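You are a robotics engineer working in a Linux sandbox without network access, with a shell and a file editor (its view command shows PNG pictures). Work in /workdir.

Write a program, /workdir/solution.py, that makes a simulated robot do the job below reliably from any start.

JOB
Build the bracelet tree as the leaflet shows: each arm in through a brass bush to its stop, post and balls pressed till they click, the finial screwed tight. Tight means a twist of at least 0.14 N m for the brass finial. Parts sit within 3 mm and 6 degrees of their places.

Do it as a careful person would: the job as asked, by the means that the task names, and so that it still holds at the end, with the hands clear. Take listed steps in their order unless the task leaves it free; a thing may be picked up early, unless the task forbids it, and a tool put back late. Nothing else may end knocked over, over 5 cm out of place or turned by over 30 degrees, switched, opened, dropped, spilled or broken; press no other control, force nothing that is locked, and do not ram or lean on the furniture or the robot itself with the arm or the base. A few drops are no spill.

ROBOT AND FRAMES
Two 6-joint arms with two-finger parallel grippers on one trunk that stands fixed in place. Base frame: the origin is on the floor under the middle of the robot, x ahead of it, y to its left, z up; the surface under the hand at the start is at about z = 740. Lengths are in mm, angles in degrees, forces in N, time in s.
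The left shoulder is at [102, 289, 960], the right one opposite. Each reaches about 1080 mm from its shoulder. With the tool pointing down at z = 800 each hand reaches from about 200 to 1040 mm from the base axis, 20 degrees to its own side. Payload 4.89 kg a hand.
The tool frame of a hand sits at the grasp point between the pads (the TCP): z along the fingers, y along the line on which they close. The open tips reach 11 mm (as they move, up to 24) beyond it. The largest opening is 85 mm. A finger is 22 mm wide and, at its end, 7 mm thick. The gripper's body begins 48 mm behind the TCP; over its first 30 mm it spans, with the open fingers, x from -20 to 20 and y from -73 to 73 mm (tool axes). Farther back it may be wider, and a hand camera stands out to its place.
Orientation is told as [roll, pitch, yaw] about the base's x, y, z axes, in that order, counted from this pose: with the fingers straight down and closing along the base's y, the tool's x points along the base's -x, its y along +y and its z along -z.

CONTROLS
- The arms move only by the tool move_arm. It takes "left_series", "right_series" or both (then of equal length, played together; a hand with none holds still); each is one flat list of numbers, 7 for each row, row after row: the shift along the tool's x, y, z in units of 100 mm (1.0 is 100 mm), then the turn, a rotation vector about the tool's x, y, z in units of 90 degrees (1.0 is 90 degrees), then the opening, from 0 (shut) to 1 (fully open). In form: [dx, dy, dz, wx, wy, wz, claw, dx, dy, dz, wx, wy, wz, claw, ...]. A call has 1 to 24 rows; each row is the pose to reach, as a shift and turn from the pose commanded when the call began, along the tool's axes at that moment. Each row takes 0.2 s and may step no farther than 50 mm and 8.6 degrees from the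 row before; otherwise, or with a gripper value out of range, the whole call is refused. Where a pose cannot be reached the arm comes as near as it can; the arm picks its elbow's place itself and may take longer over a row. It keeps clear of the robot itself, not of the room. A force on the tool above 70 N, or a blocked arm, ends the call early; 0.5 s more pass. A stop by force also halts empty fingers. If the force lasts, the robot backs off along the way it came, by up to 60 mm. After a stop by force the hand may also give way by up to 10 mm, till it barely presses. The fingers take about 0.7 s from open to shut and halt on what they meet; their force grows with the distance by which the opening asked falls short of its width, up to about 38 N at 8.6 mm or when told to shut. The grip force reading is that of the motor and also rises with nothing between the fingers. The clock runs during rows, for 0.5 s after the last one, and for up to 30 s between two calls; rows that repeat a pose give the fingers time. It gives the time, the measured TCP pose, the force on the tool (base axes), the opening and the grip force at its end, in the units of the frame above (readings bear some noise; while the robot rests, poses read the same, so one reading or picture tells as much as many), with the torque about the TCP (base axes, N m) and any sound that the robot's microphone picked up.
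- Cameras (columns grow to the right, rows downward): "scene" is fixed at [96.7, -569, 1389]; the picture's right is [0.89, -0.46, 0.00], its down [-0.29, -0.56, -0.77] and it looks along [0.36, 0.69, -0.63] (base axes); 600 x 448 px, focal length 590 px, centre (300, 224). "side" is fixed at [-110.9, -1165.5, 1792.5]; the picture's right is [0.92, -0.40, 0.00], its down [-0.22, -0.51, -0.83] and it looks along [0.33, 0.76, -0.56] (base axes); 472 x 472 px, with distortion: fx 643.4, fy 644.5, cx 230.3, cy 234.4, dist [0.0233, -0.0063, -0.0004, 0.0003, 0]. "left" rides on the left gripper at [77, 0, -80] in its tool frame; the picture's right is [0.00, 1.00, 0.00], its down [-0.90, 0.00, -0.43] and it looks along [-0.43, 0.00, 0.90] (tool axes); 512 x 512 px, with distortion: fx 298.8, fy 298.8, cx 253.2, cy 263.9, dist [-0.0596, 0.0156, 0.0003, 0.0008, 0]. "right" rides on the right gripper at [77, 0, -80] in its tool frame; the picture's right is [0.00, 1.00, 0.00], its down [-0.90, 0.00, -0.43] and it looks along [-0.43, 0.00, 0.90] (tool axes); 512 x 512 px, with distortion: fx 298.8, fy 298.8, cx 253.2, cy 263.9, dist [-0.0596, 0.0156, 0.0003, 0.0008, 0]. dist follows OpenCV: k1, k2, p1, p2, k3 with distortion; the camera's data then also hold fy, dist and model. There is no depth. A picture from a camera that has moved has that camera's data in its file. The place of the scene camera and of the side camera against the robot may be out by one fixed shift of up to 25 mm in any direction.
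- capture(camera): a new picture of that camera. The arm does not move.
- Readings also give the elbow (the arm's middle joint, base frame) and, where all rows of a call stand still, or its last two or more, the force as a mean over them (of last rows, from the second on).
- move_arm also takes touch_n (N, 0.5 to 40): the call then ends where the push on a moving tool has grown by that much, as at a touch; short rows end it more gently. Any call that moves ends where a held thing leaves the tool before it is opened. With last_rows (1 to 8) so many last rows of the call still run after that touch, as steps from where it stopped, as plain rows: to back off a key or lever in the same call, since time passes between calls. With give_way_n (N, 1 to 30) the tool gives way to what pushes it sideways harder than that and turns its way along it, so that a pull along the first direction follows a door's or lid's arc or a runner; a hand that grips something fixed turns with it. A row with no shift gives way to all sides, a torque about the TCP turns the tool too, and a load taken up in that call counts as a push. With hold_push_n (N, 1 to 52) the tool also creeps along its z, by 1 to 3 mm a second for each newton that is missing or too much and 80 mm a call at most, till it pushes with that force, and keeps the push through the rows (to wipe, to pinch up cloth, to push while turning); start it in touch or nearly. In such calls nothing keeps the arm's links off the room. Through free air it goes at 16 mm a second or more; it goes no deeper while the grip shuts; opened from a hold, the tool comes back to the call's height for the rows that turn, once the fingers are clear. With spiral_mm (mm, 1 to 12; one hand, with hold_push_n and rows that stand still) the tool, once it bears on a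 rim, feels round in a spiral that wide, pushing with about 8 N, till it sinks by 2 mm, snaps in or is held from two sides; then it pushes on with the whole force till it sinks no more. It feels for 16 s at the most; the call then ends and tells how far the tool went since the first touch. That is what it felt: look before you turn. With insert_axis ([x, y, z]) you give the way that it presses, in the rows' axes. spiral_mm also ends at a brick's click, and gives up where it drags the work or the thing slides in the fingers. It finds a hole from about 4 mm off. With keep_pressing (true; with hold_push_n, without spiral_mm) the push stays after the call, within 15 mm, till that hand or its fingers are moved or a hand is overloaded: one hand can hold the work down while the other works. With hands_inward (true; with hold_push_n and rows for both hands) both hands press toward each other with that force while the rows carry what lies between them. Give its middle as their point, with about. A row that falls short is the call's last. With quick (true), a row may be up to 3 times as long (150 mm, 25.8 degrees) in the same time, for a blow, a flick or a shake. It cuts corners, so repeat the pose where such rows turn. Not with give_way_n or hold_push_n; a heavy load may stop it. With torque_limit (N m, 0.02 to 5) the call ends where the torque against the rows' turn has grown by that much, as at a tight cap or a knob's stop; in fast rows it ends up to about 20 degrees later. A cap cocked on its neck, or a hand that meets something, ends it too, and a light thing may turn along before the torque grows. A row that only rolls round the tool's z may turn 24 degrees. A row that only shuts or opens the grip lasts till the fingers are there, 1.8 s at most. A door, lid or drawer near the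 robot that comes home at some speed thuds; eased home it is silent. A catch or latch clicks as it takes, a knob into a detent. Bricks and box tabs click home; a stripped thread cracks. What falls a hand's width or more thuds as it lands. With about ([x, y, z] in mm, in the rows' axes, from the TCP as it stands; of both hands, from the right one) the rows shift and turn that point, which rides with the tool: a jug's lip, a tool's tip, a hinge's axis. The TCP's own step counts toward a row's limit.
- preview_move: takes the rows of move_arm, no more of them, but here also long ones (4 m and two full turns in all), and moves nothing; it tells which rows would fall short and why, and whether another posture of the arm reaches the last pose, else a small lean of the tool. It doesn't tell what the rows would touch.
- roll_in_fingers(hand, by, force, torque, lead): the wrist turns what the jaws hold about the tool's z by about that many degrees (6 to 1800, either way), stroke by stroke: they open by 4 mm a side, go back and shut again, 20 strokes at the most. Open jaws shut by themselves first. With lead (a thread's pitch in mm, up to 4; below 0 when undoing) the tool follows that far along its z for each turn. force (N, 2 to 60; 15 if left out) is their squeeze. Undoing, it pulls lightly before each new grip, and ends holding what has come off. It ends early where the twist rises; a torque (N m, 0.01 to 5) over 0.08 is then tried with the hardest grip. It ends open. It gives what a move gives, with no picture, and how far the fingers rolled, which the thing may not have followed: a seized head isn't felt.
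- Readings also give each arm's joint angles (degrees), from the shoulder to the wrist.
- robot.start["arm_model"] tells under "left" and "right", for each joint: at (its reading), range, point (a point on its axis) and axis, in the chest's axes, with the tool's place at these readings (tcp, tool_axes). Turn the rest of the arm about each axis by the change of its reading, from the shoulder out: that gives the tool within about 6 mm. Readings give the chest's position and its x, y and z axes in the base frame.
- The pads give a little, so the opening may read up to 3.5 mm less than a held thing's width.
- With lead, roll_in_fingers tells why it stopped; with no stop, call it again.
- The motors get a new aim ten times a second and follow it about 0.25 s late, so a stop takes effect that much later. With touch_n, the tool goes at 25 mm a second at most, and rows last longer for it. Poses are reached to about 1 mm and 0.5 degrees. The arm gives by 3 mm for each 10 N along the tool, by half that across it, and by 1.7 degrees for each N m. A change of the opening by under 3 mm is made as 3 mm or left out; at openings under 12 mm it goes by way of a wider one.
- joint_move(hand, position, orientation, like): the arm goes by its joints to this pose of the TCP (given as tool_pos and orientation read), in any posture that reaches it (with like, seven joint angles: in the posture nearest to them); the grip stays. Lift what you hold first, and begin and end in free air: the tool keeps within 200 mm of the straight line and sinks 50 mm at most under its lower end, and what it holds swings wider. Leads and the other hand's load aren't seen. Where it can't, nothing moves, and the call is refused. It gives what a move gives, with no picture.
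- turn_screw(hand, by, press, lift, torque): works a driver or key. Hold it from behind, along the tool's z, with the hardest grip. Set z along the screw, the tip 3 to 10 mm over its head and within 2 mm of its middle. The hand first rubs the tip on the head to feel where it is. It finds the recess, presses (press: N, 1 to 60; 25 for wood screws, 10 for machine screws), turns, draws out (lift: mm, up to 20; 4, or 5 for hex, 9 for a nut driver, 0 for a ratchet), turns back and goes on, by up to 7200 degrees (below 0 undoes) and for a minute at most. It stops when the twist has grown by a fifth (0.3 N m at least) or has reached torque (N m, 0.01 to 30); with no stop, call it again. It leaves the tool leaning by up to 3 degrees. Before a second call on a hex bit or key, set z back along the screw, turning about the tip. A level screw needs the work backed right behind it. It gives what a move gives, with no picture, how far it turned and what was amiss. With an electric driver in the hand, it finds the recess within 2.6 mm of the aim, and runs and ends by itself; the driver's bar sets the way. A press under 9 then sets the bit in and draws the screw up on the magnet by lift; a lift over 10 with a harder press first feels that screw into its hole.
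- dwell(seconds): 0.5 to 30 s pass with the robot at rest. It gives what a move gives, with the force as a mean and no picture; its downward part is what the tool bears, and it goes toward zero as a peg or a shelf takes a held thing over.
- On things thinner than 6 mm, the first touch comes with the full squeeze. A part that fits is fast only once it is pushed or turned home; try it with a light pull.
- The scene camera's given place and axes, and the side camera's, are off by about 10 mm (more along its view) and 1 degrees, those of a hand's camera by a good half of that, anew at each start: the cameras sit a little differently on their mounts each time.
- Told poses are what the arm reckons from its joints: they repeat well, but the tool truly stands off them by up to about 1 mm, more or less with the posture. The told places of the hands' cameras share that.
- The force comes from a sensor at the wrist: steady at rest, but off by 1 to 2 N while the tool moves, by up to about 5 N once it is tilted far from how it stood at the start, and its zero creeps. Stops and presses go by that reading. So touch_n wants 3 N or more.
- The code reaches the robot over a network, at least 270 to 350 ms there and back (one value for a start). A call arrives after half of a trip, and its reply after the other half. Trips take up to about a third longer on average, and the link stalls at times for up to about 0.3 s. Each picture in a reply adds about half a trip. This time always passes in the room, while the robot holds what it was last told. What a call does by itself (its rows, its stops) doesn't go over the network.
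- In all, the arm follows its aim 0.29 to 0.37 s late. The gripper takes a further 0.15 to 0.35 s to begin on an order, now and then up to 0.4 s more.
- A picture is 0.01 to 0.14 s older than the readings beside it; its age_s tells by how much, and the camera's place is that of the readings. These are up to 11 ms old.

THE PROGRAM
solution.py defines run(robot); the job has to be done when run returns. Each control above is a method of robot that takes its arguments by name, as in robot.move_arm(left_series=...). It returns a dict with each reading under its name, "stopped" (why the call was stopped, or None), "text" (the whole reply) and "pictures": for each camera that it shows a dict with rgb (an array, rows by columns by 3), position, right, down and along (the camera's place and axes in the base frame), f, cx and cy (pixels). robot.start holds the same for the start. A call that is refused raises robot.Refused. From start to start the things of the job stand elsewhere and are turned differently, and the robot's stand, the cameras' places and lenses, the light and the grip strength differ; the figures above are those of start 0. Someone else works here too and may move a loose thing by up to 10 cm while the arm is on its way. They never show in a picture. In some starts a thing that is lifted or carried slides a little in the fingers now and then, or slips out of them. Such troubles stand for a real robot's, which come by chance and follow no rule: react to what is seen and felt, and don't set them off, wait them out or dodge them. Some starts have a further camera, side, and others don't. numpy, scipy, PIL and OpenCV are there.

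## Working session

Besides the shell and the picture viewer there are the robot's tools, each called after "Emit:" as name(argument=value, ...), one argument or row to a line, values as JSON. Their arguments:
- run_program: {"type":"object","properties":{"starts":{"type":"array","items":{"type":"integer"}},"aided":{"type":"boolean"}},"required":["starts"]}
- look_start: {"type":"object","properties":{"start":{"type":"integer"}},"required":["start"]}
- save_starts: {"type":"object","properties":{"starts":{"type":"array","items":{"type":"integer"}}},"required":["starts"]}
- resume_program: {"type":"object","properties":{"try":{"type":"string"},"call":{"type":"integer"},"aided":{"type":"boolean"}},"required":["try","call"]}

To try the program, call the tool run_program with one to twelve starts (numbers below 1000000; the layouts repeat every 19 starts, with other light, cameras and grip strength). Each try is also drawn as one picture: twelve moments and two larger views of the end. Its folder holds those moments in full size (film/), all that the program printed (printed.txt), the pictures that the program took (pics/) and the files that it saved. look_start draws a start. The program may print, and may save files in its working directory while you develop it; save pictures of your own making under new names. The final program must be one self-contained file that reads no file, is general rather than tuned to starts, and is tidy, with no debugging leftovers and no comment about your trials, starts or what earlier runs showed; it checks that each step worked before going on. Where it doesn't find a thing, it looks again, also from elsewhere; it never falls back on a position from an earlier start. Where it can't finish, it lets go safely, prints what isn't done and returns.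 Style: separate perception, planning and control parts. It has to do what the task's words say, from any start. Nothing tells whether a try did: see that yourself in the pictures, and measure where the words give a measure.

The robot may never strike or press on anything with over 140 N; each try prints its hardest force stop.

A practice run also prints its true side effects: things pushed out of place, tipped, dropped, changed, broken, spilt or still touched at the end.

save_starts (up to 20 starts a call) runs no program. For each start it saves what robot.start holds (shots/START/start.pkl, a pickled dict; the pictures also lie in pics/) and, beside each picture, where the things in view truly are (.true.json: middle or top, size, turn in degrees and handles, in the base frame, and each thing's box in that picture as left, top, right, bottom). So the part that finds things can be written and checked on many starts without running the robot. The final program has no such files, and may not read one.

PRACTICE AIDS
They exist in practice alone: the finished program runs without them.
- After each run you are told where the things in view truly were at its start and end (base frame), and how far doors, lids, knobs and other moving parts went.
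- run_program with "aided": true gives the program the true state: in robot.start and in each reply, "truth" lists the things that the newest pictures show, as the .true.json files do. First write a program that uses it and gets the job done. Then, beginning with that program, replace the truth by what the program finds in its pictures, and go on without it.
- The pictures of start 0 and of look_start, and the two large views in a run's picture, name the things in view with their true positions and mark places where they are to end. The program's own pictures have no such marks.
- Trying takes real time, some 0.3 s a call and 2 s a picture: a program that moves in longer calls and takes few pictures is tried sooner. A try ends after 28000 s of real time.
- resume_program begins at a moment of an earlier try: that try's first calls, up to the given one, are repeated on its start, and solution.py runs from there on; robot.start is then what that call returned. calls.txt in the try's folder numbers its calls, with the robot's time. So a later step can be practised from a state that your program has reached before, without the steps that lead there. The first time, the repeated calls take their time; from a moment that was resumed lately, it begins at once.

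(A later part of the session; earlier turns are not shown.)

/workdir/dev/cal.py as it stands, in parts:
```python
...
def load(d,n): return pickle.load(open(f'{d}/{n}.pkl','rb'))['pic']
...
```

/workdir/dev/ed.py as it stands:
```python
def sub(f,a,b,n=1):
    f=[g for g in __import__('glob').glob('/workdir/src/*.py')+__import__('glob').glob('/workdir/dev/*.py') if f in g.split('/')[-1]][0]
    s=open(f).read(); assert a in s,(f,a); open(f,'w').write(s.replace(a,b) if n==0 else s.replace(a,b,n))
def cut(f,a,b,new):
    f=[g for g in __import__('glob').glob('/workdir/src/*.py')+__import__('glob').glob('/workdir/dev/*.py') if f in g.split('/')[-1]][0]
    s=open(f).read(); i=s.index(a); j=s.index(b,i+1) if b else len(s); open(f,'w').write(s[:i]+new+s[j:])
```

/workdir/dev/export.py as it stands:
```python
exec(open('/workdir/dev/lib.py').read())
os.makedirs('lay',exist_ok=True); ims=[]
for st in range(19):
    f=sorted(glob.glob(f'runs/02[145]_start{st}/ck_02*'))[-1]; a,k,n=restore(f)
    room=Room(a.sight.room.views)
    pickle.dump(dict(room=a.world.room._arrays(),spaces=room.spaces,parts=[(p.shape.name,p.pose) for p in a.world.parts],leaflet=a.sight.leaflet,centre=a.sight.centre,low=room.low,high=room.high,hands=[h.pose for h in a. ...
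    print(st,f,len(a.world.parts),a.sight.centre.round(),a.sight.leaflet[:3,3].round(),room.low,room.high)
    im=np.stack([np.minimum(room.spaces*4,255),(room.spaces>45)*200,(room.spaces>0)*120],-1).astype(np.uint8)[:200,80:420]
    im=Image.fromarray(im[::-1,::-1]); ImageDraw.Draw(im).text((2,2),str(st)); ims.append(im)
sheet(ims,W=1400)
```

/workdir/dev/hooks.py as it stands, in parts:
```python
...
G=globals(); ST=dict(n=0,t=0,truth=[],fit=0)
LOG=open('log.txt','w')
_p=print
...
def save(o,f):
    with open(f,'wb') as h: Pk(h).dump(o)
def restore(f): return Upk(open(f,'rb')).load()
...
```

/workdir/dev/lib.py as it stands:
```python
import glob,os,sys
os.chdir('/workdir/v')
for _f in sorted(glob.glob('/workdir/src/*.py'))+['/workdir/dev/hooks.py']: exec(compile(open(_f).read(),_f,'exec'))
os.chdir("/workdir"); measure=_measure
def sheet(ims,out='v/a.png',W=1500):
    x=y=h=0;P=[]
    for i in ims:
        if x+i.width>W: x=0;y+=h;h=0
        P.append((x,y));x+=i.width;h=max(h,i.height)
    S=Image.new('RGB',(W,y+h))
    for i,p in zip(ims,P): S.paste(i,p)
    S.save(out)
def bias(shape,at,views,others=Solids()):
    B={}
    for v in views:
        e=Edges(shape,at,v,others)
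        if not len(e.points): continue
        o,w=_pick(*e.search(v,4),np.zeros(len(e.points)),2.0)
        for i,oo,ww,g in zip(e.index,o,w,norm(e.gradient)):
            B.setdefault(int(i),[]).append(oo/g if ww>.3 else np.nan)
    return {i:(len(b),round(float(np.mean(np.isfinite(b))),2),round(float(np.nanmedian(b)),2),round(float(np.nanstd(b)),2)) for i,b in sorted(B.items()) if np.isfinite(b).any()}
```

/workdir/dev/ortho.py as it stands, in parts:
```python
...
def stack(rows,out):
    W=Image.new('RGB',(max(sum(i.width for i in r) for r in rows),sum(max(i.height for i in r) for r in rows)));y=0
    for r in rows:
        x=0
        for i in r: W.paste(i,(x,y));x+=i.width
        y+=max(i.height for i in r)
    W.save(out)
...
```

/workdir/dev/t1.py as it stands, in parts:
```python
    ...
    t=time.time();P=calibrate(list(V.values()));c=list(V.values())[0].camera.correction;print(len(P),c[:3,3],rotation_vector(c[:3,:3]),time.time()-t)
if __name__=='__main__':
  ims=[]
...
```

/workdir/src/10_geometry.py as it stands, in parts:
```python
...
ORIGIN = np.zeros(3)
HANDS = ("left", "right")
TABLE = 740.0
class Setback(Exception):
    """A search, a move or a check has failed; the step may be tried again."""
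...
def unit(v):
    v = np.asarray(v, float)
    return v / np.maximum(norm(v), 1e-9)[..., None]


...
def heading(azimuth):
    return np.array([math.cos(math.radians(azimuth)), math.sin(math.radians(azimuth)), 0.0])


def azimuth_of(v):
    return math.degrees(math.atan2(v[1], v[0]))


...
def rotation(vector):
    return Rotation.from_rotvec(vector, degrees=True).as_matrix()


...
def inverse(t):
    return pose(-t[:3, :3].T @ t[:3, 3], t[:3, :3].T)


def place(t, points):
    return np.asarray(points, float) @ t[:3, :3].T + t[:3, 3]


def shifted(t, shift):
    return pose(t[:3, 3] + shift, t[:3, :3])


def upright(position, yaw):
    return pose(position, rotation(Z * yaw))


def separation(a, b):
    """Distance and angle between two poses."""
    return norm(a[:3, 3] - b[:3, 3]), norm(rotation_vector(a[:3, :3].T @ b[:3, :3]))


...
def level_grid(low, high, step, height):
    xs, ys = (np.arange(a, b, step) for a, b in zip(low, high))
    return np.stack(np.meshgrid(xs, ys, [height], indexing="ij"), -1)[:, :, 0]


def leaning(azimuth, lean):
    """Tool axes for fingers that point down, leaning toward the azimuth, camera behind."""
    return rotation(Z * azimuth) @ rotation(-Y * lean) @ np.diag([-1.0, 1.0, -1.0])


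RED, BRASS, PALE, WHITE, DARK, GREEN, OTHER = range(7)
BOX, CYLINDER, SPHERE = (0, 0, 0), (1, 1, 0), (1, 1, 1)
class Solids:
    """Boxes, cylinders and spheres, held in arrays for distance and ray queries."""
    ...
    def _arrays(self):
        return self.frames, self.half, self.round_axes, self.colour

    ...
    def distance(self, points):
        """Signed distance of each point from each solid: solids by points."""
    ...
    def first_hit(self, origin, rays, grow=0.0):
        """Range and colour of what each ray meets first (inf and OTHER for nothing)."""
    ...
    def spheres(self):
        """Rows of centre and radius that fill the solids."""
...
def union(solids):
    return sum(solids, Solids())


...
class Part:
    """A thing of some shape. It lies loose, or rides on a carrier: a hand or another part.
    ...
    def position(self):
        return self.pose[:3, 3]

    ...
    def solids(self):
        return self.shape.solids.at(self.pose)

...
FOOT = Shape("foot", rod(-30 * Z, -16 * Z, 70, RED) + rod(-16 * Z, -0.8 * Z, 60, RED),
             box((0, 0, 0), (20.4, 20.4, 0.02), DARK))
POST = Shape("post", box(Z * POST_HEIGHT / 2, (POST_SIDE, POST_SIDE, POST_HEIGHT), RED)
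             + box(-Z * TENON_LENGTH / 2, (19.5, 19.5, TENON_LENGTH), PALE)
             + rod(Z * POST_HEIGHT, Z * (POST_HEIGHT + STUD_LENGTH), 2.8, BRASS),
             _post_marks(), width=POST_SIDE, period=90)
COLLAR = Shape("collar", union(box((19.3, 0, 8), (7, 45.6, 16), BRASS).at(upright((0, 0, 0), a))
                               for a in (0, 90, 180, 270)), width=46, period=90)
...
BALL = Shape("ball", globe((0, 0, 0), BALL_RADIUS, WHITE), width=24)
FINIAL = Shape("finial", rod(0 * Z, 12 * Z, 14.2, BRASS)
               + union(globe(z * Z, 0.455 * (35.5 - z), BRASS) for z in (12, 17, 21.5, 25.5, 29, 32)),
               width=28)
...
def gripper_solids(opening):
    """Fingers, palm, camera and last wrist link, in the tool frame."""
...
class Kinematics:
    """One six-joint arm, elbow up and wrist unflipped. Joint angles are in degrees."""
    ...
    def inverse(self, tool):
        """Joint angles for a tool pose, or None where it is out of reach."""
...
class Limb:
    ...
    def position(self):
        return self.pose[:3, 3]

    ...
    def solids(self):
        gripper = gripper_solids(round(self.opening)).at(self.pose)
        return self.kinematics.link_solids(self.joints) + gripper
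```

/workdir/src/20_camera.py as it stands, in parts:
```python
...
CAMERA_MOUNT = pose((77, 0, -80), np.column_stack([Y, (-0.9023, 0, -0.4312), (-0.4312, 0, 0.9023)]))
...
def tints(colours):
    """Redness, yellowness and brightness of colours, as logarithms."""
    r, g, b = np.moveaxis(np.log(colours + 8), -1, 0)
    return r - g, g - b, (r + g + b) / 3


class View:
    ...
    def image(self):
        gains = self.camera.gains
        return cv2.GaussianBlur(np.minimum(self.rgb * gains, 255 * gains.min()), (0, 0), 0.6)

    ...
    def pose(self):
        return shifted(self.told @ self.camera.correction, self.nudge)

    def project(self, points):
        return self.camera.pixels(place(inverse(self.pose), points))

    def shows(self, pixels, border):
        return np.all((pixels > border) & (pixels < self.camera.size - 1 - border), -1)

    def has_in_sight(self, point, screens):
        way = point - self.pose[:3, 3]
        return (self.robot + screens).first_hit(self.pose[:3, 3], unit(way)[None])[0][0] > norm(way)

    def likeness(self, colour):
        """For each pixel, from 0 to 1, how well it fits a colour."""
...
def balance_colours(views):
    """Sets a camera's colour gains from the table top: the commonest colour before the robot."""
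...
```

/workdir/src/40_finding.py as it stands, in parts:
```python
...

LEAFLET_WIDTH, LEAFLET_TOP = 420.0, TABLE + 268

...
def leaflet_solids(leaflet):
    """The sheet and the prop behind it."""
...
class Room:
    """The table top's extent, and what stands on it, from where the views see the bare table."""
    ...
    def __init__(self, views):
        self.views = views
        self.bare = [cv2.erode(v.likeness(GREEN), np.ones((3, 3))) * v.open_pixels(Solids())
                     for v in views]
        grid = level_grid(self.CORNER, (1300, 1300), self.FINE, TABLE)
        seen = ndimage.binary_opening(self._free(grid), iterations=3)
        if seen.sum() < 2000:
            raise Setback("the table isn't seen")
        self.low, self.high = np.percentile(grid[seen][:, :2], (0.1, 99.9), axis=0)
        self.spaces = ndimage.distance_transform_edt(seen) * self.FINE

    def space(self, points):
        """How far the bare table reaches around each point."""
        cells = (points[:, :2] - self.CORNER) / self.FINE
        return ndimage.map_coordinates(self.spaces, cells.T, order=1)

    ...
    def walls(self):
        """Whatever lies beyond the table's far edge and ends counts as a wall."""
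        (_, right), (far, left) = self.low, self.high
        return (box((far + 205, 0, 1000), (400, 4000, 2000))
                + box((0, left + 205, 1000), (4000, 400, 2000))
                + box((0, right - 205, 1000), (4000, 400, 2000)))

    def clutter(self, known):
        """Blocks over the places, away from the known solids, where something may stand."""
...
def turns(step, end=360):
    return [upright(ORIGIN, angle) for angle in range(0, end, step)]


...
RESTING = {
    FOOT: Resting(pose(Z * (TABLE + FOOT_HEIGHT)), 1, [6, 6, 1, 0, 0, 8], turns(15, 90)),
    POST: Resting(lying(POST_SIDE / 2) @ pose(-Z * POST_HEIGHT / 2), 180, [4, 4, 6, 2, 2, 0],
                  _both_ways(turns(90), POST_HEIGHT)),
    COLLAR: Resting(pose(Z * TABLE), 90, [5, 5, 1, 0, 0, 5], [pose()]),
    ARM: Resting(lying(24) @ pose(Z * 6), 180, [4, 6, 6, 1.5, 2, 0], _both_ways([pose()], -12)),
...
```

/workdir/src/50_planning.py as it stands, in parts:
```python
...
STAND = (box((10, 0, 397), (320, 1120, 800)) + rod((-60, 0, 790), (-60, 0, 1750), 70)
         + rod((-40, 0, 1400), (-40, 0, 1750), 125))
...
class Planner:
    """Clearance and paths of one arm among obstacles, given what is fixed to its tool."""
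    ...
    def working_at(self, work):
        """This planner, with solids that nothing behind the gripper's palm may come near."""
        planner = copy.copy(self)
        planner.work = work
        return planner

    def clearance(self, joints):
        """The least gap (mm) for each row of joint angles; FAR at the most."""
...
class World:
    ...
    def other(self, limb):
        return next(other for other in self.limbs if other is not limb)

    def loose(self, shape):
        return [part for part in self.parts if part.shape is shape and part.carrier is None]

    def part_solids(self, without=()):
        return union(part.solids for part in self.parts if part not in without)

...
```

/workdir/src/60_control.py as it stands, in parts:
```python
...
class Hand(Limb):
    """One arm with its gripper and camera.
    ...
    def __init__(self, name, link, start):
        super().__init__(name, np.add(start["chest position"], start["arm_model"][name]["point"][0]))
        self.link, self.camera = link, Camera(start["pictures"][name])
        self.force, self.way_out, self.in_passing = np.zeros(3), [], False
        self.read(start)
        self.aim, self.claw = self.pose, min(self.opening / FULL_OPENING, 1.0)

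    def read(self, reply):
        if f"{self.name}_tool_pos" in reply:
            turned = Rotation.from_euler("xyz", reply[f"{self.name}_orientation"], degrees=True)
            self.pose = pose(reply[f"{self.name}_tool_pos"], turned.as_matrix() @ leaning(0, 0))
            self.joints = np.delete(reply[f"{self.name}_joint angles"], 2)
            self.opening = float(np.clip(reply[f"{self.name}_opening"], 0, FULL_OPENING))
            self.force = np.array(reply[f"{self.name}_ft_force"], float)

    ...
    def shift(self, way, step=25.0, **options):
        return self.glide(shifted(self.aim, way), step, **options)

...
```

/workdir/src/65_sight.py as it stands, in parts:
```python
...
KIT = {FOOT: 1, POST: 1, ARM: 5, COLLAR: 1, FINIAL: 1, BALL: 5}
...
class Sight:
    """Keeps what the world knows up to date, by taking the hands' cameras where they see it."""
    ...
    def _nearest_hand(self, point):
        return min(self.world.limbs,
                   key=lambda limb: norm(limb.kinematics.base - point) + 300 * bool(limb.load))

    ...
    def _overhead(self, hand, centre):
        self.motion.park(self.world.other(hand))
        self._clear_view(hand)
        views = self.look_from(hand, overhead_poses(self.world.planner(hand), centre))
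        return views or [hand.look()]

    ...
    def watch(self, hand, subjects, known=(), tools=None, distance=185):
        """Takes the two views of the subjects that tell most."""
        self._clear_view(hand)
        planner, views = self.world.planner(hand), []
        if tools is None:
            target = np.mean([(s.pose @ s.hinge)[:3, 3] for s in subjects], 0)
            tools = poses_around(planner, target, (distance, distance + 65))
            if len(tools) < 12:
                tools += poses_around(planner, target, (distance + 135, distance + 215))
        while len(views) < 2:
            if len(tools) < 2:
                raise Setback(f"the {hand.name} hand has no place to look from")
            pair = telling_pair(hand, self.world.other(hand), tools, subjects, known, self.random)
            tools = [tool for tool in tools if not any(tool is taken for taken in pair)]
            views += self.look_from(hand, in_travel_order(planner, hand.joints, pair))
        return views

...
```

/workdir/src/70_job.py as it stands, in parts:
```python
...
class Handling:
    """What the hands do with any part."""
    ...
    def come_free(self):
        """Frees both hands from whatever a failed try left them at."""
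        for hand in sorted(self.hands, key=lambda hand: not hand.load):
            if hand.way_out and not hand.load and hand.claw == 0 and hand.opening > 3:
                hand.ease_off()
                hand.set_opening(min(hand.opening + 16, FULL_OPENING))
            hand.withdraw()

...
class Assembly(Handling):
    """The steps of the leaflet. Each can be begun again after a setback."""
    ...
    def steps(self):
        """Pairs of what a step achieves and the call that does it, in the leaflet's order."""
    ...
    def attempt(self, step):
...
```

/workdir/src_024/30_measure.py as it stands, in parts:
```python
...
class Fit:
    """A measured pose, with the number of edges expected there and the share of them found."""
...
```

View /workdir/v/a.png

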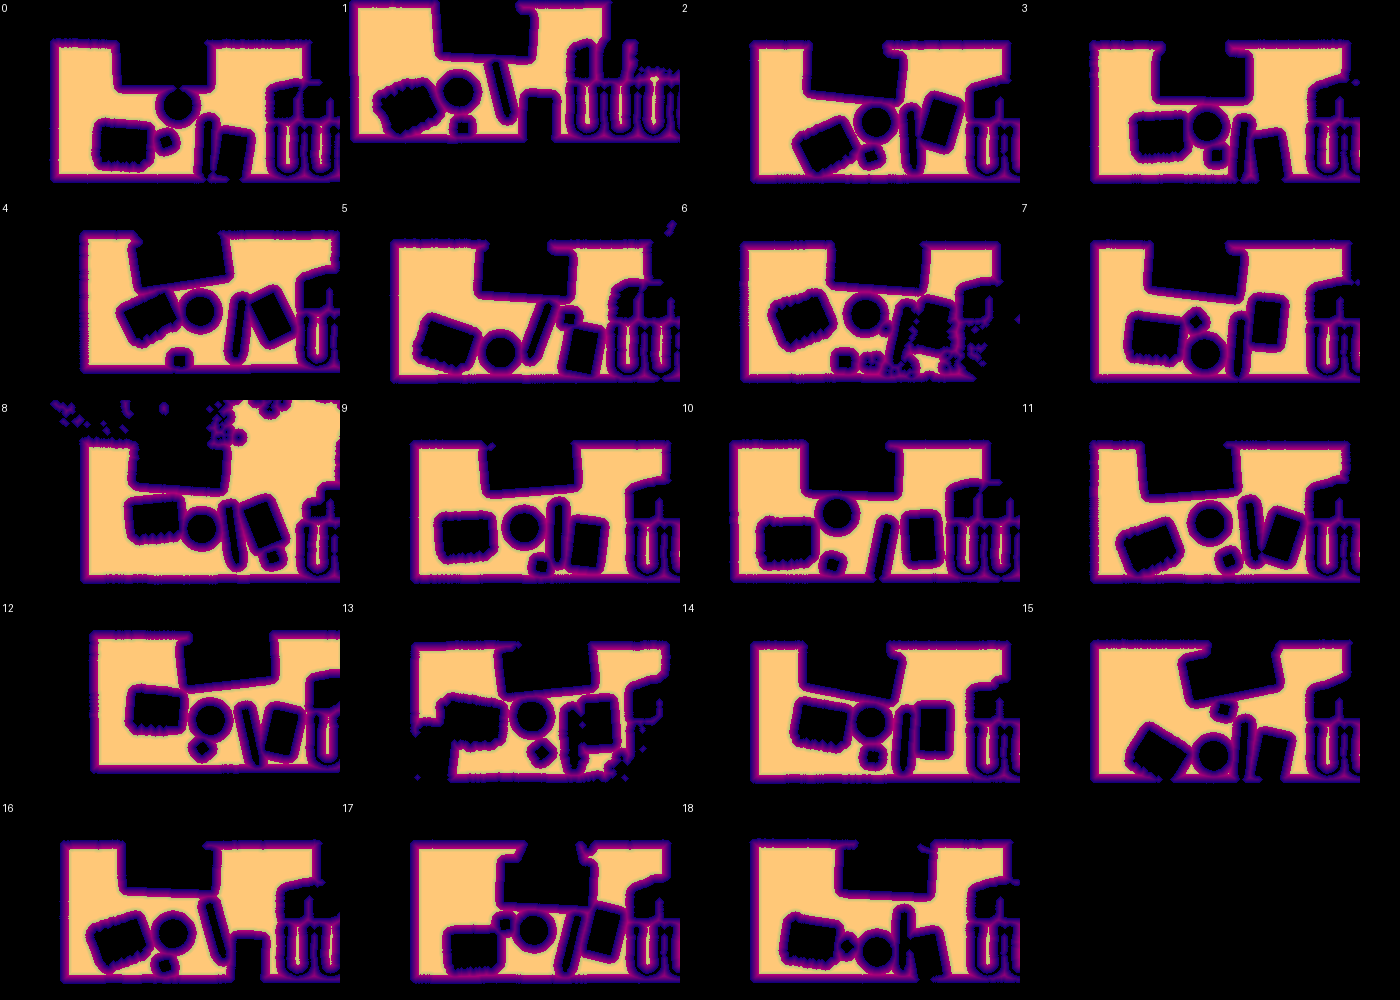

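```bash
cd /workdir; cat > /tmp/e.py <<'EOF'
exec(open('/workdir/dev/ed.py').read())
sub('40_','''        self.low, self.high = np.percentile(grid[seen]''','''        seen &= grid[..., 0] < np.percentile(grid[seen][:, 0], 0.1) + TABLE_DEPTH
        self.low, self.high = np.percentile(grid[seen]''')
sub('40_','LEAFLET_WIDTH, LEAFLET_TOP = 420.0, TABLE + 268','TABLE_DEPTH, LEAFLET_WIDTH, LEAFLET_TOP = 722.0, 420.0, TABLE + 268')
sub('export','''room=a.world.room._arrays()''','''room=(room.walls()+leaflet_solids(a.sight.leaflet)+room.clutter(a.world.part_solids()+leaflet_solids(a.sight.leaflet)))._arrays()''')
sub('export','''a.sight.leaflet[:3,3].round(),room.low''','''len(room.clutter(a.world.part_solids()+leaflet_solids(a.sight.leaflet))),room.low''')
EOF
python3 /tmp/e.py; python3 dev/export.py | cut -d' ' -f1,3-
cat > dev/mock.py <<'EOF'
"""python3 dev/mock.py LAYOUTS [seed]: kinematic mock of the job after the survey"""
import glob,os,sys,pickle,time,traceback
for _f in sorted(glob.glob('/workdir/src/*.py')): exec(compile(open(_f).read(),_f,'exec'))
np.set_printoptions(precision=1,suppress=True,linewidth=200)
SH={s.name:s for s in KIT}
V=int(os.environ.get('V',0))
class Refused(Exception): pass
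class Robot:
    Refused=Refused
    def __init__(s,L):
        s.kin={'left':Kinematics((102,289,960)),'right':Kinematics((102,-289,960))}
        s.pose=dict(zip(HANDS,L['hands'])); s.open={h:85. for h in HANDS}; s.t=0; s.calls=0; s.worst={}; s.A=None; s.heard=''
        pic=dict(f=298.8,cx=253.2,cy=263.9,rgb=np.zeros((512,512,3),np.uint8))
        s.start={**s.reply(),'chest position':[0,0,0],'arm_model':{h:{'point':[s.kin[h].base]} for h in HANDS},'pictures':{h:pic for h in HANDS}}
    def reply(s,**k):
        r=dict(stopped=None,text='',heard=s.heard); s.heard=''; s.calls+=1; s.t+=0.9
        for h in HANDS:
            p=s.pose[h]; q=s.kin[h].inverse(p)
            r.update({h+'_tool_pos':p[:3,3],h+'_orientation':Rotation.from_matrix(p[:3,:3]@leaning(0,0).T).as_euler('xyz',degrees=True),
              h+'_joint angles':np.insert(q,2,0),h+'_opening':s.open[h],h+'_ft_force':[0,0,0]})
        return {**r,**k}
    def poses(s,h,series):
        rows=np.reshape(series,(-1,7)); assert len(rows)<=24
        P=[s.pose[h]@pose(r[:3]*100,rotation(r[3:6]*90)) for r in rows]
        for a,b in zip([s.pose[h]]+P,P):
            d,an=separation(a,b); assert d<50 and an<8.6,(d,an)
        return P,rows[-1,6]
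    def note(s,k,v):
        if v<s.worst.get(k,(99,))[0]: s.worst[k]=(round(float(v)),s.step,s.where())
    def where(s):
        return '/'.join([f.name for f in traceback.extract_stack() if f.filename.endswith('70_job.py')][-2:])
    def check(s,h,P):
        W=s.A.world; hand=s.A.hands[HANDS.index(h)]; other=W.other(hand); K=s.kin[h]
        Q=[K.inverse(p) for p in P]
        for q in Q:
            assert q is not None,'unreachable'
            s.note('limit',min((q-K.LOW).min(),(K.HIGH-q).min())+20)
        Q=np.array(Q); G=gripper_solids(round(s.open[h]))
        parts=W.part_solids([hand.load,other.load]); os_=other.solids+(other.load.solids if other.load else Solids())
        far=Solids(pose((0,0,-1e4)),[1,1,1],BOX,[0])
        def mk(carried,obst):
            p=Planner(hand,carried,obst); p.barred=[]; p.SELF_MARGIN=-1e9; return p
        s.note('links-parts',mk(G,far).working_at(parts).clearance(Q).min())
        s.note('room',mk(G+(hand.load.shape.solids.at(hand.load.offset) if hand.load else Solids()),W.furniture+STAND).clearance(Q).min())
        s.note('other',mk(G,os_).clearance(Q).min())
        s.note('table',min(G.at(p).bottom for p in P)-TABLE+20)
        if len(s.A.tree)>1 and s.A.post.carrier is None:
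            pl=mk(G[0:5],union(p.solids for p in s.A.tree)); s.note('palm-tree',pl.clearance(Q).min())
    def move_arm(s,**a):
        n=0
        for h in HANDS:
            if h+'_series' in a:
                P,claw=s.poses(h,a[h+'_series']); s.check(h,P); s.pose[h]=P[-1]; n=len(P)
                hand=s.A.hands[HANDS.index(h)]
                s.open[h]=claw*85 if claw>0 or not hand.load else hand.load.shape.width
                if claw==0 and s.grip.get(h): s.open[h]=s.grip[h]
                if claw>0: s.grip[h]=0
                if hand.load and not hand.way_out and s.slips and s.rng.random()<s.slips.get(hand.load.shape.name,0) and hand.position[2]>800:
                    s.open[h]=0; s.grip[h]=0; drop(s,hand.load)
        s.t+=0.2*n
        return s.reply()
    def preview_move(s,**a): return s.reply()
    def dwell(s,seconds): return s.reply()
    def roll_in_fingers(s,**a): s.open[a['hand']]=36; s.grip[a['hand']]=0; return s.reply(stopped='twist')
    def capture(s,camera):
        c=s.pose[camera]@CAMERA_MOUNT; s.pics+=1
        return s.reply(pictures={camera:dict(position=c[:3,3],along=c[:3,2],right=c[:3,0],rgb=None)})
def free_pose(R,part,centre,reach,tilt=0,keep=False):
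    W=R.A.world
    for k in range(3000):
        at=upright(ORIGIN,R.rng.uniform(0,360))@pose(ORIGIN,RESTING[part.shape].pose[:3,:3])
        if keep: at=pose(ORIGIN,part.pose[:3,:3])
        at=pose(ORIGIN,rotation(tilt*heading(R.rng.uniform(0,360) if part.shape is not COLLAR else azimuth_of(at[:3,0]))))@at
        at=shifted(at,(centre+(reach+k/15)*R.rng.random()**.5*heading(R.rng.uniform(0,360)))*(1,1,0)-place(at,part.shape.middle))
        at=shifted(at,Z*(TABLE-part.shape.solids.at(at).bottom)); pts=part.shape.solids.at(at).spheres()
        if (W.room.space(pts[:,:3])-pts[:,3]).min()>0 and ((W.part_solids([part])+W.furniture).distance(pts[:,:3])-pts[:,3]).min()>3: return at
    raise Exception('no place')
def drop(R,part):
    tilt={'ball':R.rng.choice([0,90,120,152,180]),'finial':R.rng.choice([0,90,120]),'collar':R.rng.choice([0,0,90])}.get(part.shape.name,0)
    R.true[part]=free_pose(R,part,part.position,50,tilt); R.slips[part.shape.name]=0
    R.say('DROP',part.shape.name,R.true[part][:3,3],'tilt',tilt)
def measure(subjects,views,slack=0.01):
    return [Fit(s.pose,[1]*50) for s in subjects]
def likeliest(shape,poses,*a): return Fit(poses[0],[1]*50)
def search(self,shape,count,centres):
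    R=self.world.limbs[0].link.robot
    self._overhead(self._nearest_hand(centres[0]),centres[0])
    for p in self.world.loose(shape):
        p.pose,p.astray=R.true.pop(p,p.pose),False
        if shape is FINIAL and RESTING[FINIAL].tilt(p.pose)<28: p.pose=upright(p.position*(1,1,0)+Z*max(TABLE,p.position[2]-3),0)
        if shape is BALL:
            if RESTING[BALL].tilt(p.pose)<28: p.pose=pose(p.position,rotation(180*Y))
            R.hole[tuple(p.position.round())]=p.pose[:3,2]
Sight.search=search
def hole_direction(centre,views):
    d=ROBOT.hole[tuple(centre.round())]; f=max([d@unit(v.pose[:3,3]-centre) for v in views],default=0)
    ROBOT.say('examine: views',len(views),'facing %.2f'%f,'hole',d); return d
FEED={(12,2,5):(12,0,0),(20,2,6):(10.5,7,1),(14,2,4):(14,0,0),(8,1.5,2.5):(4,3,0),(20,2.5,3):(20,0,0),(9,1.1,1.8):(4,2,0),(9,1.5,2.5):(9,0,0),(12,1,2.5):(1,3,0),(8,1,3):(3.3,3.5,0)}
def feed(self,way,*k):
    d,f,c=FEED[k]; self.shift(way*d); self.link.clicks+=c; self.link.robot.t+=12; return f
Hand.feed=feed
_clamp=Hand.clamp
def clamp(self,w): self.link.robot.grip[self.name]=w; _clamp(self,w)
Hand.clamp=clamp
def press_together(holder,presser,way,limit): presser.shift(way*4); return True
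_tt=Assembly.turn_tree
def tt(self,turn): ROBOT.say('turn %.0f'%turn,quiet=True); ROBOT.turns.append(round(turn)); _tt(self,turn)
Assembly.turn_tree=tt
_pd=Handling.put_down
def pd(self,hand,e=None):
    p=hand.load; _pd(self,hand,e); ROBOT.say('laid',p.shape.name,'by',hand.name,p.position,'tilt %.0f'%RESTING[p.shape].tilt(p.pose))
Handling.put_down=pd
def trial(st,seed):
    global ROBOT
    L=pickle.load(open(f'/workdir/lay/{st}.pkl','rb')); R=ROBOT=Robot(L); A=R.A=Assembly(R); W=A.world; t0=time.time()
    R.grip,R.true,R.hole,R.turns,R.pics,R.rng,R.step={},{},{},[],0,np.random.default_rng(seed*100+st),0
    out=[]
    def say(*a,quiet=False):
        if V or not quiet: out.append(f'   [{R.step}] '+' '.join(map(str,a)))
    R.say=say; globals()['print']=lambda *a: say(*a,R.last)
    W.room=Room.__new__(Room); W.room.spaces,W.room.low,W.room.high=L['spaces'],L['low'],L['high']
    W.furniture=Solids(*L['room']); W.parts=[Part(SH[n],p) for n,p in L['parts']]; A.sight.leaflet,A.sight.centre=L['leaflet'],L['centre']
    A.foot,A.post,A.finial=(W.loose(s)[0] for s in (FOOT,POST,FINIAL)); R.slips={}
    if seed:
        mode=os.environ.get('MODE','drop')
        if mode=='drop': R.slips={n:0.1 for n in R.rng.choice(['post','collar','arm','ball','finial'],3,replace=False)}
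        else:
            for n in R.rng.choice(['post','collar','arm','ball','finial','foot'],3,replace=False):
                p=W.loose(SH[n])[0]; p.pose=free_pose(R,p,place(p.pose,p.shape.middle),100,keep=True); say('MOVED',n,p.position,quiet=True)
    ok=True; _i=Setback.__init__; R.last=''
    def init(s,*a): R.last=R.where(); Exception.__init__(s,*a)
    Setback.__init__=init
    try:
        for R.step,(name,step) in list(enumerate(A.steps()))[2:]: A.attempt(step)
    except Setback: ok=False
    except Exception: ok=False; say(traceback.format_exc()[-900:])
    lim={'limit':20,'table':20.5,'links-parts':8,'room':5,'other':8,'palm-tree':5}
    o=[l for i,l in enumerate(out) if i==0 or l!=out[i-1]]
    sys.stdout.write(f"{st}/{seed} {'OK' if ok else 'FAIL@%d'%R.step} t{R.t:.0f} pics{R.pics} cpu{time.time()-t0:.0f} turns{R.turns} takers {[h.name[0] for h in A.takers.values()]} "+str({k:v for k,v in R.worst.items() if V or v[0]<lim[k]})+'\n'+''.join(l+'\n' for l in o)); sys.stdout.flush()
    return A
if __name__=='__main__':
    for seed in eval(sys.argv[2]) if len(sys.argv)>2 else [0]:
        for st in eval(sys.argv[1]): A=trial(st,seed)
EOF
export OMP_NUM_THREADS=1 OPENBLAS_NUM_THREADS=1; time V=1 python3 dev/mock.py [10]
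```

```text
0 14 [569. 107. 770.] 55 [  185. -1100.] [900. 745.]
1 14 [637. 401. 770.] 57 [  385. -1100.] [1100.  950.]
2 14 [485.  16. 769.] 41 [  180. -1085.] [895. 645.]
3 14 [464.  60. 771.] 33 [  180. -1090.] [895. 645.]
4 14 [540.  -2. 770.] 32 [  230. -1100.] [945. 600.]
5 14 [337. 193. 770.] 48 [  180. -1100.] [900. 745.]
6 14 [524.  68. 770.] 77 [  185. -1075.] [895. 695.]
7 14 [328.  72. 768.] 49 [  185. -1085.] [895. 645.]
8 14 [454. -10. 769.] 39 [  180. -1100.] [900. 595.]
9 14 [459.  76. 771.] 42 [  180. -1085.] [895. 645.]
10 14 [528. 211. 769.] 48 [  185. -1100.] [896.84 750.  ]
11 14 [480.  48. 769.] 39 [  180. -1080.] [895. 650.]
12 14 [496. -55. 770.] 32 [  230. -1090.] [945. 550.]
13 14 [514.  39. 768.] 71 [ 185. -995.] [895. 645.]
14 14 [485.  43. 769.] 42 [  180. -1085.] [895. 645.]
15 14 [321.  29. 770.] 40 [  185. -1085.] [900. 645.]
16 14 [429. 131. 770.] 61 [  180. -1095.] [895. 695.]
17 14 [445.  28. 770.] 40 [  180. -1085.] [895. 645.]
18 14 [340.  11. 769.] 45 [  185. -1085.] [900. 645.]
10/0 FAIL@2 t2 pics0 cpu1 turns[] takers [] {'limit': (48, 2, 'take/pick'), 'links-parts': (45, 2, 'take/pick'), 'room': (-10, 2, 'take/pick'), 'other': (-48, 2, 'take/pick')}
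   [2] setback: no free way for the right hand take/pick
real	0m1.014s
user	0m0.954s
sys	0m0.056s
```

```bash
cd /workdir; export OMP_NUM_THREADS=1 OPENBLAS_NUM_THREADS=1; cat > /tmp/t.py <<'EOF'
import sys; sys.argv=['x']
src=open('/workdir/dev/mock.py').read().split("if __name__")[0]; exec(src)
import builtins
A=trial(10,0); P=builtins.print
for h in A.hands: P(h.name,h.position,h.joints,h.kinematics.base)
exec(open('/workdir/dev/hooks.py').read().split('_call=')[0].replace("LOG=open('log.txt','w')","")); 
a,k,n=restore(glob.glob('runs/024_start10/ck_02*')[0])
for h in a.hands: P(h.name,h.position,h.joints,h.kinematics.base)
EOF
python3 /tmp/t.py
```

```text
10/0 FAIL@2 t2 pics0 cpu1 turns[] takers [] {'room': (-10, 2, 'take/pick'), 'other': (-48, 2, 'take/pick')}
   [2] setback: no free way for the right hand take/pick
left [ 330.1  560.5 1169.6] [-72.2 -21.9 103.5  81.3  89.9 -72.4] [102. 289. 960.]
right [ 492.9  252.5 1067.8] [ 55.8  19.2  98.7 148.5 129.2 132.2] [ 102. -289.  960.]
left [ 330.1  560.5 1169.6] [-53.7 -29.5 107.4  77.7  89.9 -53.9] [ 60.  420.1 960. ]
right [ 492.9  252.5 1067.8] [ 59.   36.3  71.7 136.3 130.8 135.8] [  60.  -419.9  960. ]
```

```bash
cd /workdir; export OMP_NUM_THREADS=1 OPENBLAS_NUM_THREADS=1; sed -i 's/(102,289,960)/(60,420,960)/; s/(102,-289,960)/(60,-420,960)/' dev/mock.py; time V=1 python3 dev/mock.py [10]
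```

```text
10/0 OK t1526 pics70 cpu51 turns[-15, -90, 90] takers ['l', 'r'] {'limit': (22, 5, 'take/pick'), 'links-parts': (6, 7, 'fit_arm/insert_arm'), 'room': (5, 10, 'take/pick'), 'other': (24, 2, 'set_post/line_up'), 'table': (25, 3, 'take/pick'), 'palm-tree': (6, 7, 'fit_arm/insert_arm')}
   [4] turn -15
   [7] turn -90
   [11] turn 90
real	0m51.240s
user	0m50.639s
sys	0m0.405s
```

```bash
cd /workdir; export OMP_NUM_THREADS=1 OPENBLAS_NUM_THREADS=1; (python3 dev/mock.py "range(0,19,2)" > /tmp/m0.txt 2>&1 & python3 dev/mock.py "range(1,19,2)" > /tmp/m1.txt 2>&1; wait); cat /tmp/m0.txt /tmp/m1.txt
```

```text
0/0 OK t1549 pics71 cpu45 turns[-15, -90, -12, 90] takers ['l', 'r'] {'links-parts': (6, 7, 'fit_arm/insert_arm')}
2/0 OK t1528 pics71 cpu53 turns[-126, -90, 90] takers ['l', 'r'] {'links-parts': (6, 7, 'fit_arm/insert_arm')}
   [8] laid arm by left [555.  236.7 751.1] tilt 0
4/0 OK t1510 pics70 cpu52 turns[-124, -90, 90] takers ['l', 'r'] {'links-parts': (6, 7, 'fit_arm/insert_arm')}
6/0 OK t1525 pics70 cpu60 turns[-70, -90, 90] takers ['l', 'r'] {'links-parts': (6, 7, 'fit_arm/insert_arm')}
8/0 OK t1499 pics70 cpu53 turns[73, -90, 96] takers ['l', 'r'] {'links-parts': (6, 7, 'fit_arm/insert_arm')}
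10/0 OK t1526 pics70 cpu50 turns[-15, -90, 90] takers ['l', 'r'] {'links-parts': (6, 7, 'fit_arm/insert_arm')}
12/0 OK t1445 pics70 cpu47 turns[-116, -90, 90] takers ['l', 'r'] {'links-parts': (6, 7, 'fit_arm/insert_arm')}
14/0 OK t1482 pics70 cpu51 turns[-56, -90, 90] takers ['l', 'r'] {'links-parts': (6, 7, 'fit_arm/insert_arm')}
16/0 OK t1551 pics71 cpu59 turns[-17, -90, 90] takers ['l', 'r'] {'links-parts': (6, 7, 'fit_arm/insert_arm')}
   [8] laid arm by left [555.  236.7 751.8] tilt 0
18/0 OK t1524 pics71 cpu52 turns[-6, -90, 6, 90] takers ['l', 'r'] {'links-parts': (6, 7, 'fit_arm/insert_arm')}
1/0 OK t1759 pics72 cpu60 turns[92, -90, -85, -85, 90] takers ['l', 'l'] {'links-parts': (5, 9, 'take/pick'), 'other': (-26, 13, 'set_ball/hold_knob')}
3/0 OK t1494 pics70 cpu53 turns[69, -90, 90] takers ['l', 'r'] {'links-parts': (6, 7, 'fit_arm/insert_arm')}
5/0 OK t1562 pics72 cpu43 turns[-91, -90, 84] takers ['l', 'r'] {'links-parts': (6, 7, 'fit_arm/insert_arm')}
   [7] laid arm by left [555.  281.7 751.5] tilt 0
   [8] laid arm by left [555.  281.7 751. ] tilt 0
7/0 OK t1453 pics70 cpu39 turns[-36, -90, 90] takers ['l', 'r'] {'links-parts': (6, 7, 'fit_arm/insert_arm')}
9/0 OK t1526 pics71 cpu54 turns[-81, -81, -90, 90] takers ['l', 'r'] {'links-parts': (6, 7, 'fit_arm/insert_arm')}
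11/0 OK t1577 pics72 cpu54 turns[-125, -90, 90] takers ['l', 'r'] {'links-parts': (6, 7, 'fit_arm/insert_arm')}
   [7] laid arm by left [555.  236.7 751.4] tilt 0
   [8] laid arm by left [555.  236.7 752.1] tilt 0
13/0 FAIL@11 t1262 pics45 cpu63 turns[58, -90, 82, 82] takers ['r', 'r'] {'links-parts': (6, 7, 'fit_arm/insert_arm')}
   [6] laid arm by left [401.7 165.  751.6] tilt 0
   [7] laid arm by left [303.3 120.  751.4] tilt 0
   [8] laid arm by left [330.  228.3 751.7] tilt 0
   [11] setback: the hands can't reach the tree from any side set_ball/face
15/0 OK t1640 pics75 cpu49 turns[-22, -90, 6, 24] takers ['l', 'r'] {'links-parts': (6, 7, 'fit_arm/insert_arm')}
   [5] laid arm by left [510.  146.7 751.5] tilt 0
   [6] laid arm by left [510.  146.7 751.4] tilt 0
   [7] laid arm by left [510.  146.7 751.4] tilt 0
   [8] laid arm by left [510.  146.7 751.3] tilt 0
17/0 OK t1586 pics73 cpu55 turns[-66, -90, 96] takers ['l', 'r'] {'links-parts': (6, 7, 'fit_arm/insert_arm')}
   [6] laid arm by left [581.7 300.  751.5] tilt 0
   [7] laid arm by left [581.7 300.  751.5] tilt 0
   [8] laid arm by left [581.7 300.  751.3] tilt 0
```

```bash
cd /workdir; export OMP_NUM_THREADS=1 OPENBLAS_NUM_THREADS=1; cat > dev/plan.py <<'EOF'
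"""top view of layouts: python3 dev/plan.py [13,1]"""
import sys; sts=eval(sys.argv[1]); sys.argv=['x']
exec(open('/workdir/dev/mock.py').read().split("if __name__")[0])
from PIL import Image, ImageDraw
ims=[]
for st in sts:
    L=pickle.load(open(f'/workdir/lay/{st}.pkl','rb')); S=Solids(*L['room'])+union(SH[n].solids.at(p) for n,p in L['parts'])
    g=level_grid((0,-800),(1120,1000),4,TABLE); r,c=S.first_hit(Z*1e5+X*500,unit(g.reshape(-1,3)-Z*1e5-X*500))
    h=np.clip(1e5-r-TABLE,0,300).reshape(g.shape[:2]); c=c.reshape(g.shape[:2])
    im=np.stack([np.where(c==OTHER,h*.8,255),np.where(h>0,60+h*.5,20),np.where(h>0,120,20)],-1).astype(np.uint8)[::-1,::-1]
    im=Image.fromarray(im); ImageDraw.Draw(im).text((2,2),str(st)); ims.append(im)
W=3; S=Image.new('RGB',(450*W,280*((len(ims)+W-1)//W)))
for i,im in enumerate(ims): S.paste(im,(450*(i%W),280*(i//W)))
S.save('v/a.png')
EOF
python3 dev/plan.py [13,1,6,15,16,0]
```

```text
(no output)
```

View /workdir/v/a.png

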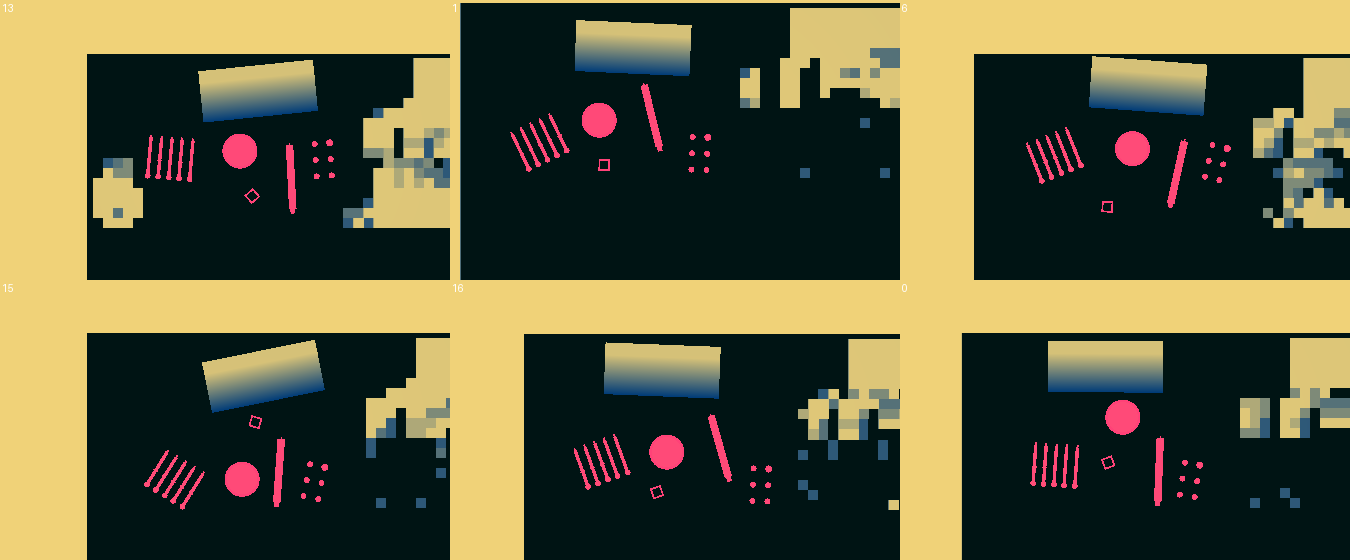

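```bash
cd /workdir; cat > /tmp/t.py <<'EOF'
exec(open('/workdir/dev/lib.py').read())
ims=[]
for st,pts in ((13,[(300,540,740),(300,-520,740)]),(6,[(300,-520,740)])):
    f=sorted(glob.glob(f'runs/02[145]_start{st}/ck_02*'))[-1]; a,k,n=restore(f); V=a.sight.room.views
    for p in pts:
        p=np.array([p],float)
        vs=[v for v in V if v.shows(v.project(p),10)[0] and v.has_in_sight(p[0],Solids())][:2]
        for v in vs:
            px=v.project(p)[0].astype(int); c=v.image[px[1]-3:px[1]+4,px[0]-3:px[0]+4].mean((0,1)); _p(st,p,c,np.array(tints(c)),v.camera.gains)
            im=np.clip(v.image,0,255).astype(np.uint8); l=(v.likeness(GREEN)*255).astype(np.uint8)
            im=Image.fromarray(np.concatenate([im,np.stack([l]*3,-1)],1)); ImageDraw.Draw(im).ellipse([*(px-5),*(px+5)],outline=(255,0,0)); ims.append(im.resize((660,330)))
sheet(ims,W=1320)
EOF
python3 /tmp/t.py
```

```text
Traceback (most recent call last):
  File "/tmp/t.py", line 9, in <module>
    px=v.project(p)[0].astype(int); c=v.image[px[1]-3:px[1]+4,px[0]-3:px[0]+4].mean((0,1)); _p(st,p,c,np.array(tints(c)),v.camera.gains)
                                                                                                                         ^^^^^^^^^^^^^^
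AttributeError: 'Camera' object has no attribute 'gains'
```

View /workdir/v/a.png

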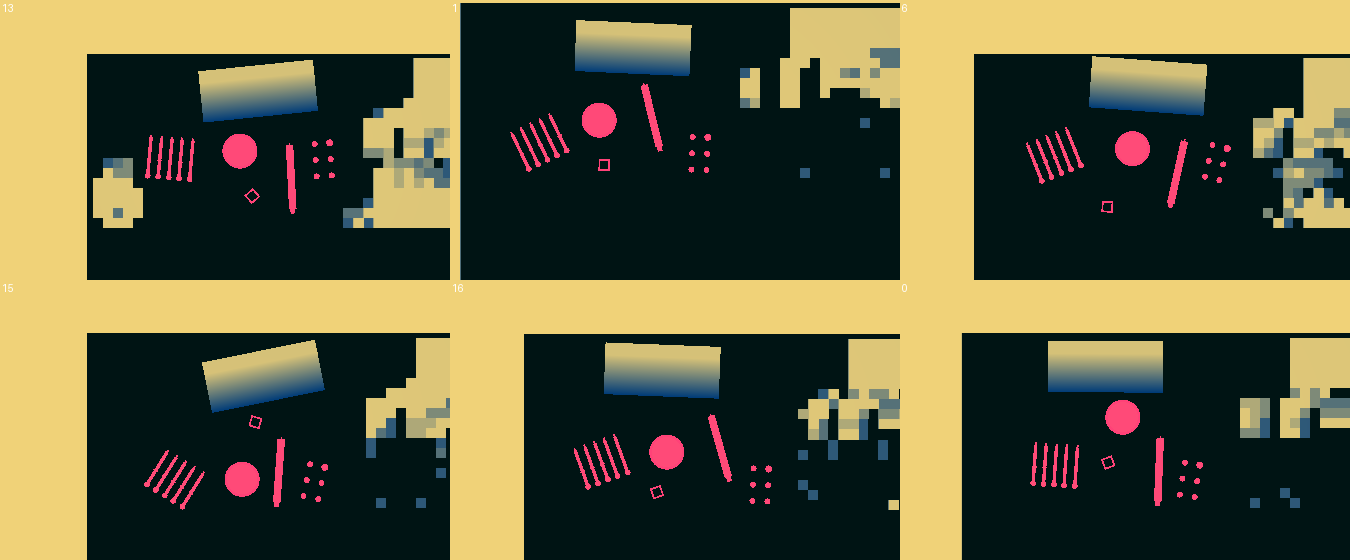

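```bash
cd /workdir; cat > /tmp/e.py <<'EOF'
exec(open('/workdir/dev/ed.py').read())
sub('export','''    room=Room(''','''    for vs in a.sight.far_views: vs[0].camera.gains=np.ones(3,np.float32); balance_colours(vs)
    for v in a.sight.room.views: v.__dict__.pop('image',0)
    room=Room(''')
EOF
python3 /tmp/e.py; python3 dev/export.py | cut -d' ' -f1,3- | tr '\n' ';'; python3 dev/plan.py "[13,6,2,3,4,8,11,12,14]"
```

```text
0 14 [569. 107. 770.] 55 [  185. -1100.] [900. 745.];1 14 [637. 401. 770.] 57 [  385. -1100.] [1100.  950.];2 14 [485.  16. 769.] 41 [  180.   -1086.28] [900. 645.];3 14 [464.  60. 771.] 37 [  180. -1090.] [900. 650.];4 14 [540.  -2. 770.] 34 [  230. -1100.] [945. 600.];5 14 [337. 193. 770.] 48 [  180. -1100.] [900. 745.];6 14 [524.  68. 770.] 50 [  185. -1095.] [900. 695.];7 14 [328.  72. 768.] 49 [  185. -1085.] [895. 645.];8 14 [454. -10. 769.] 38 [  180. -1100.] [900. 595.];9 14 [459.  76. 771.] 42 [  180. -1085.] [895. 645.];10 14 [528. 211. 769.] 48 [  185. -1100.] [896.85 750.  ];11 14 [480.  48. 769.] 46 [  180. -1085.] [895. 650.];12 14 [496. -55. 770.] 30 [  230. -1090.] [945. 550.];13 14 [514.  39. 768.] 43 [  180. -1090.] [895. 645.];14 14 [485.  43. 769.] 41 [  180. -1090.] [895. 645.];15 14 [321.  29. 770.] 40 [  185. -1085.] [900. 645.];16 14 [429. 131. 770.] 61 [  180. -1095.] [895. 695.];17 14 [445.  28. 770.] 40 [  180. -1085.] [895. 645.];18 14 [340.  11. 769.] 45 [  185. -1085.] [900. 645.];
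```

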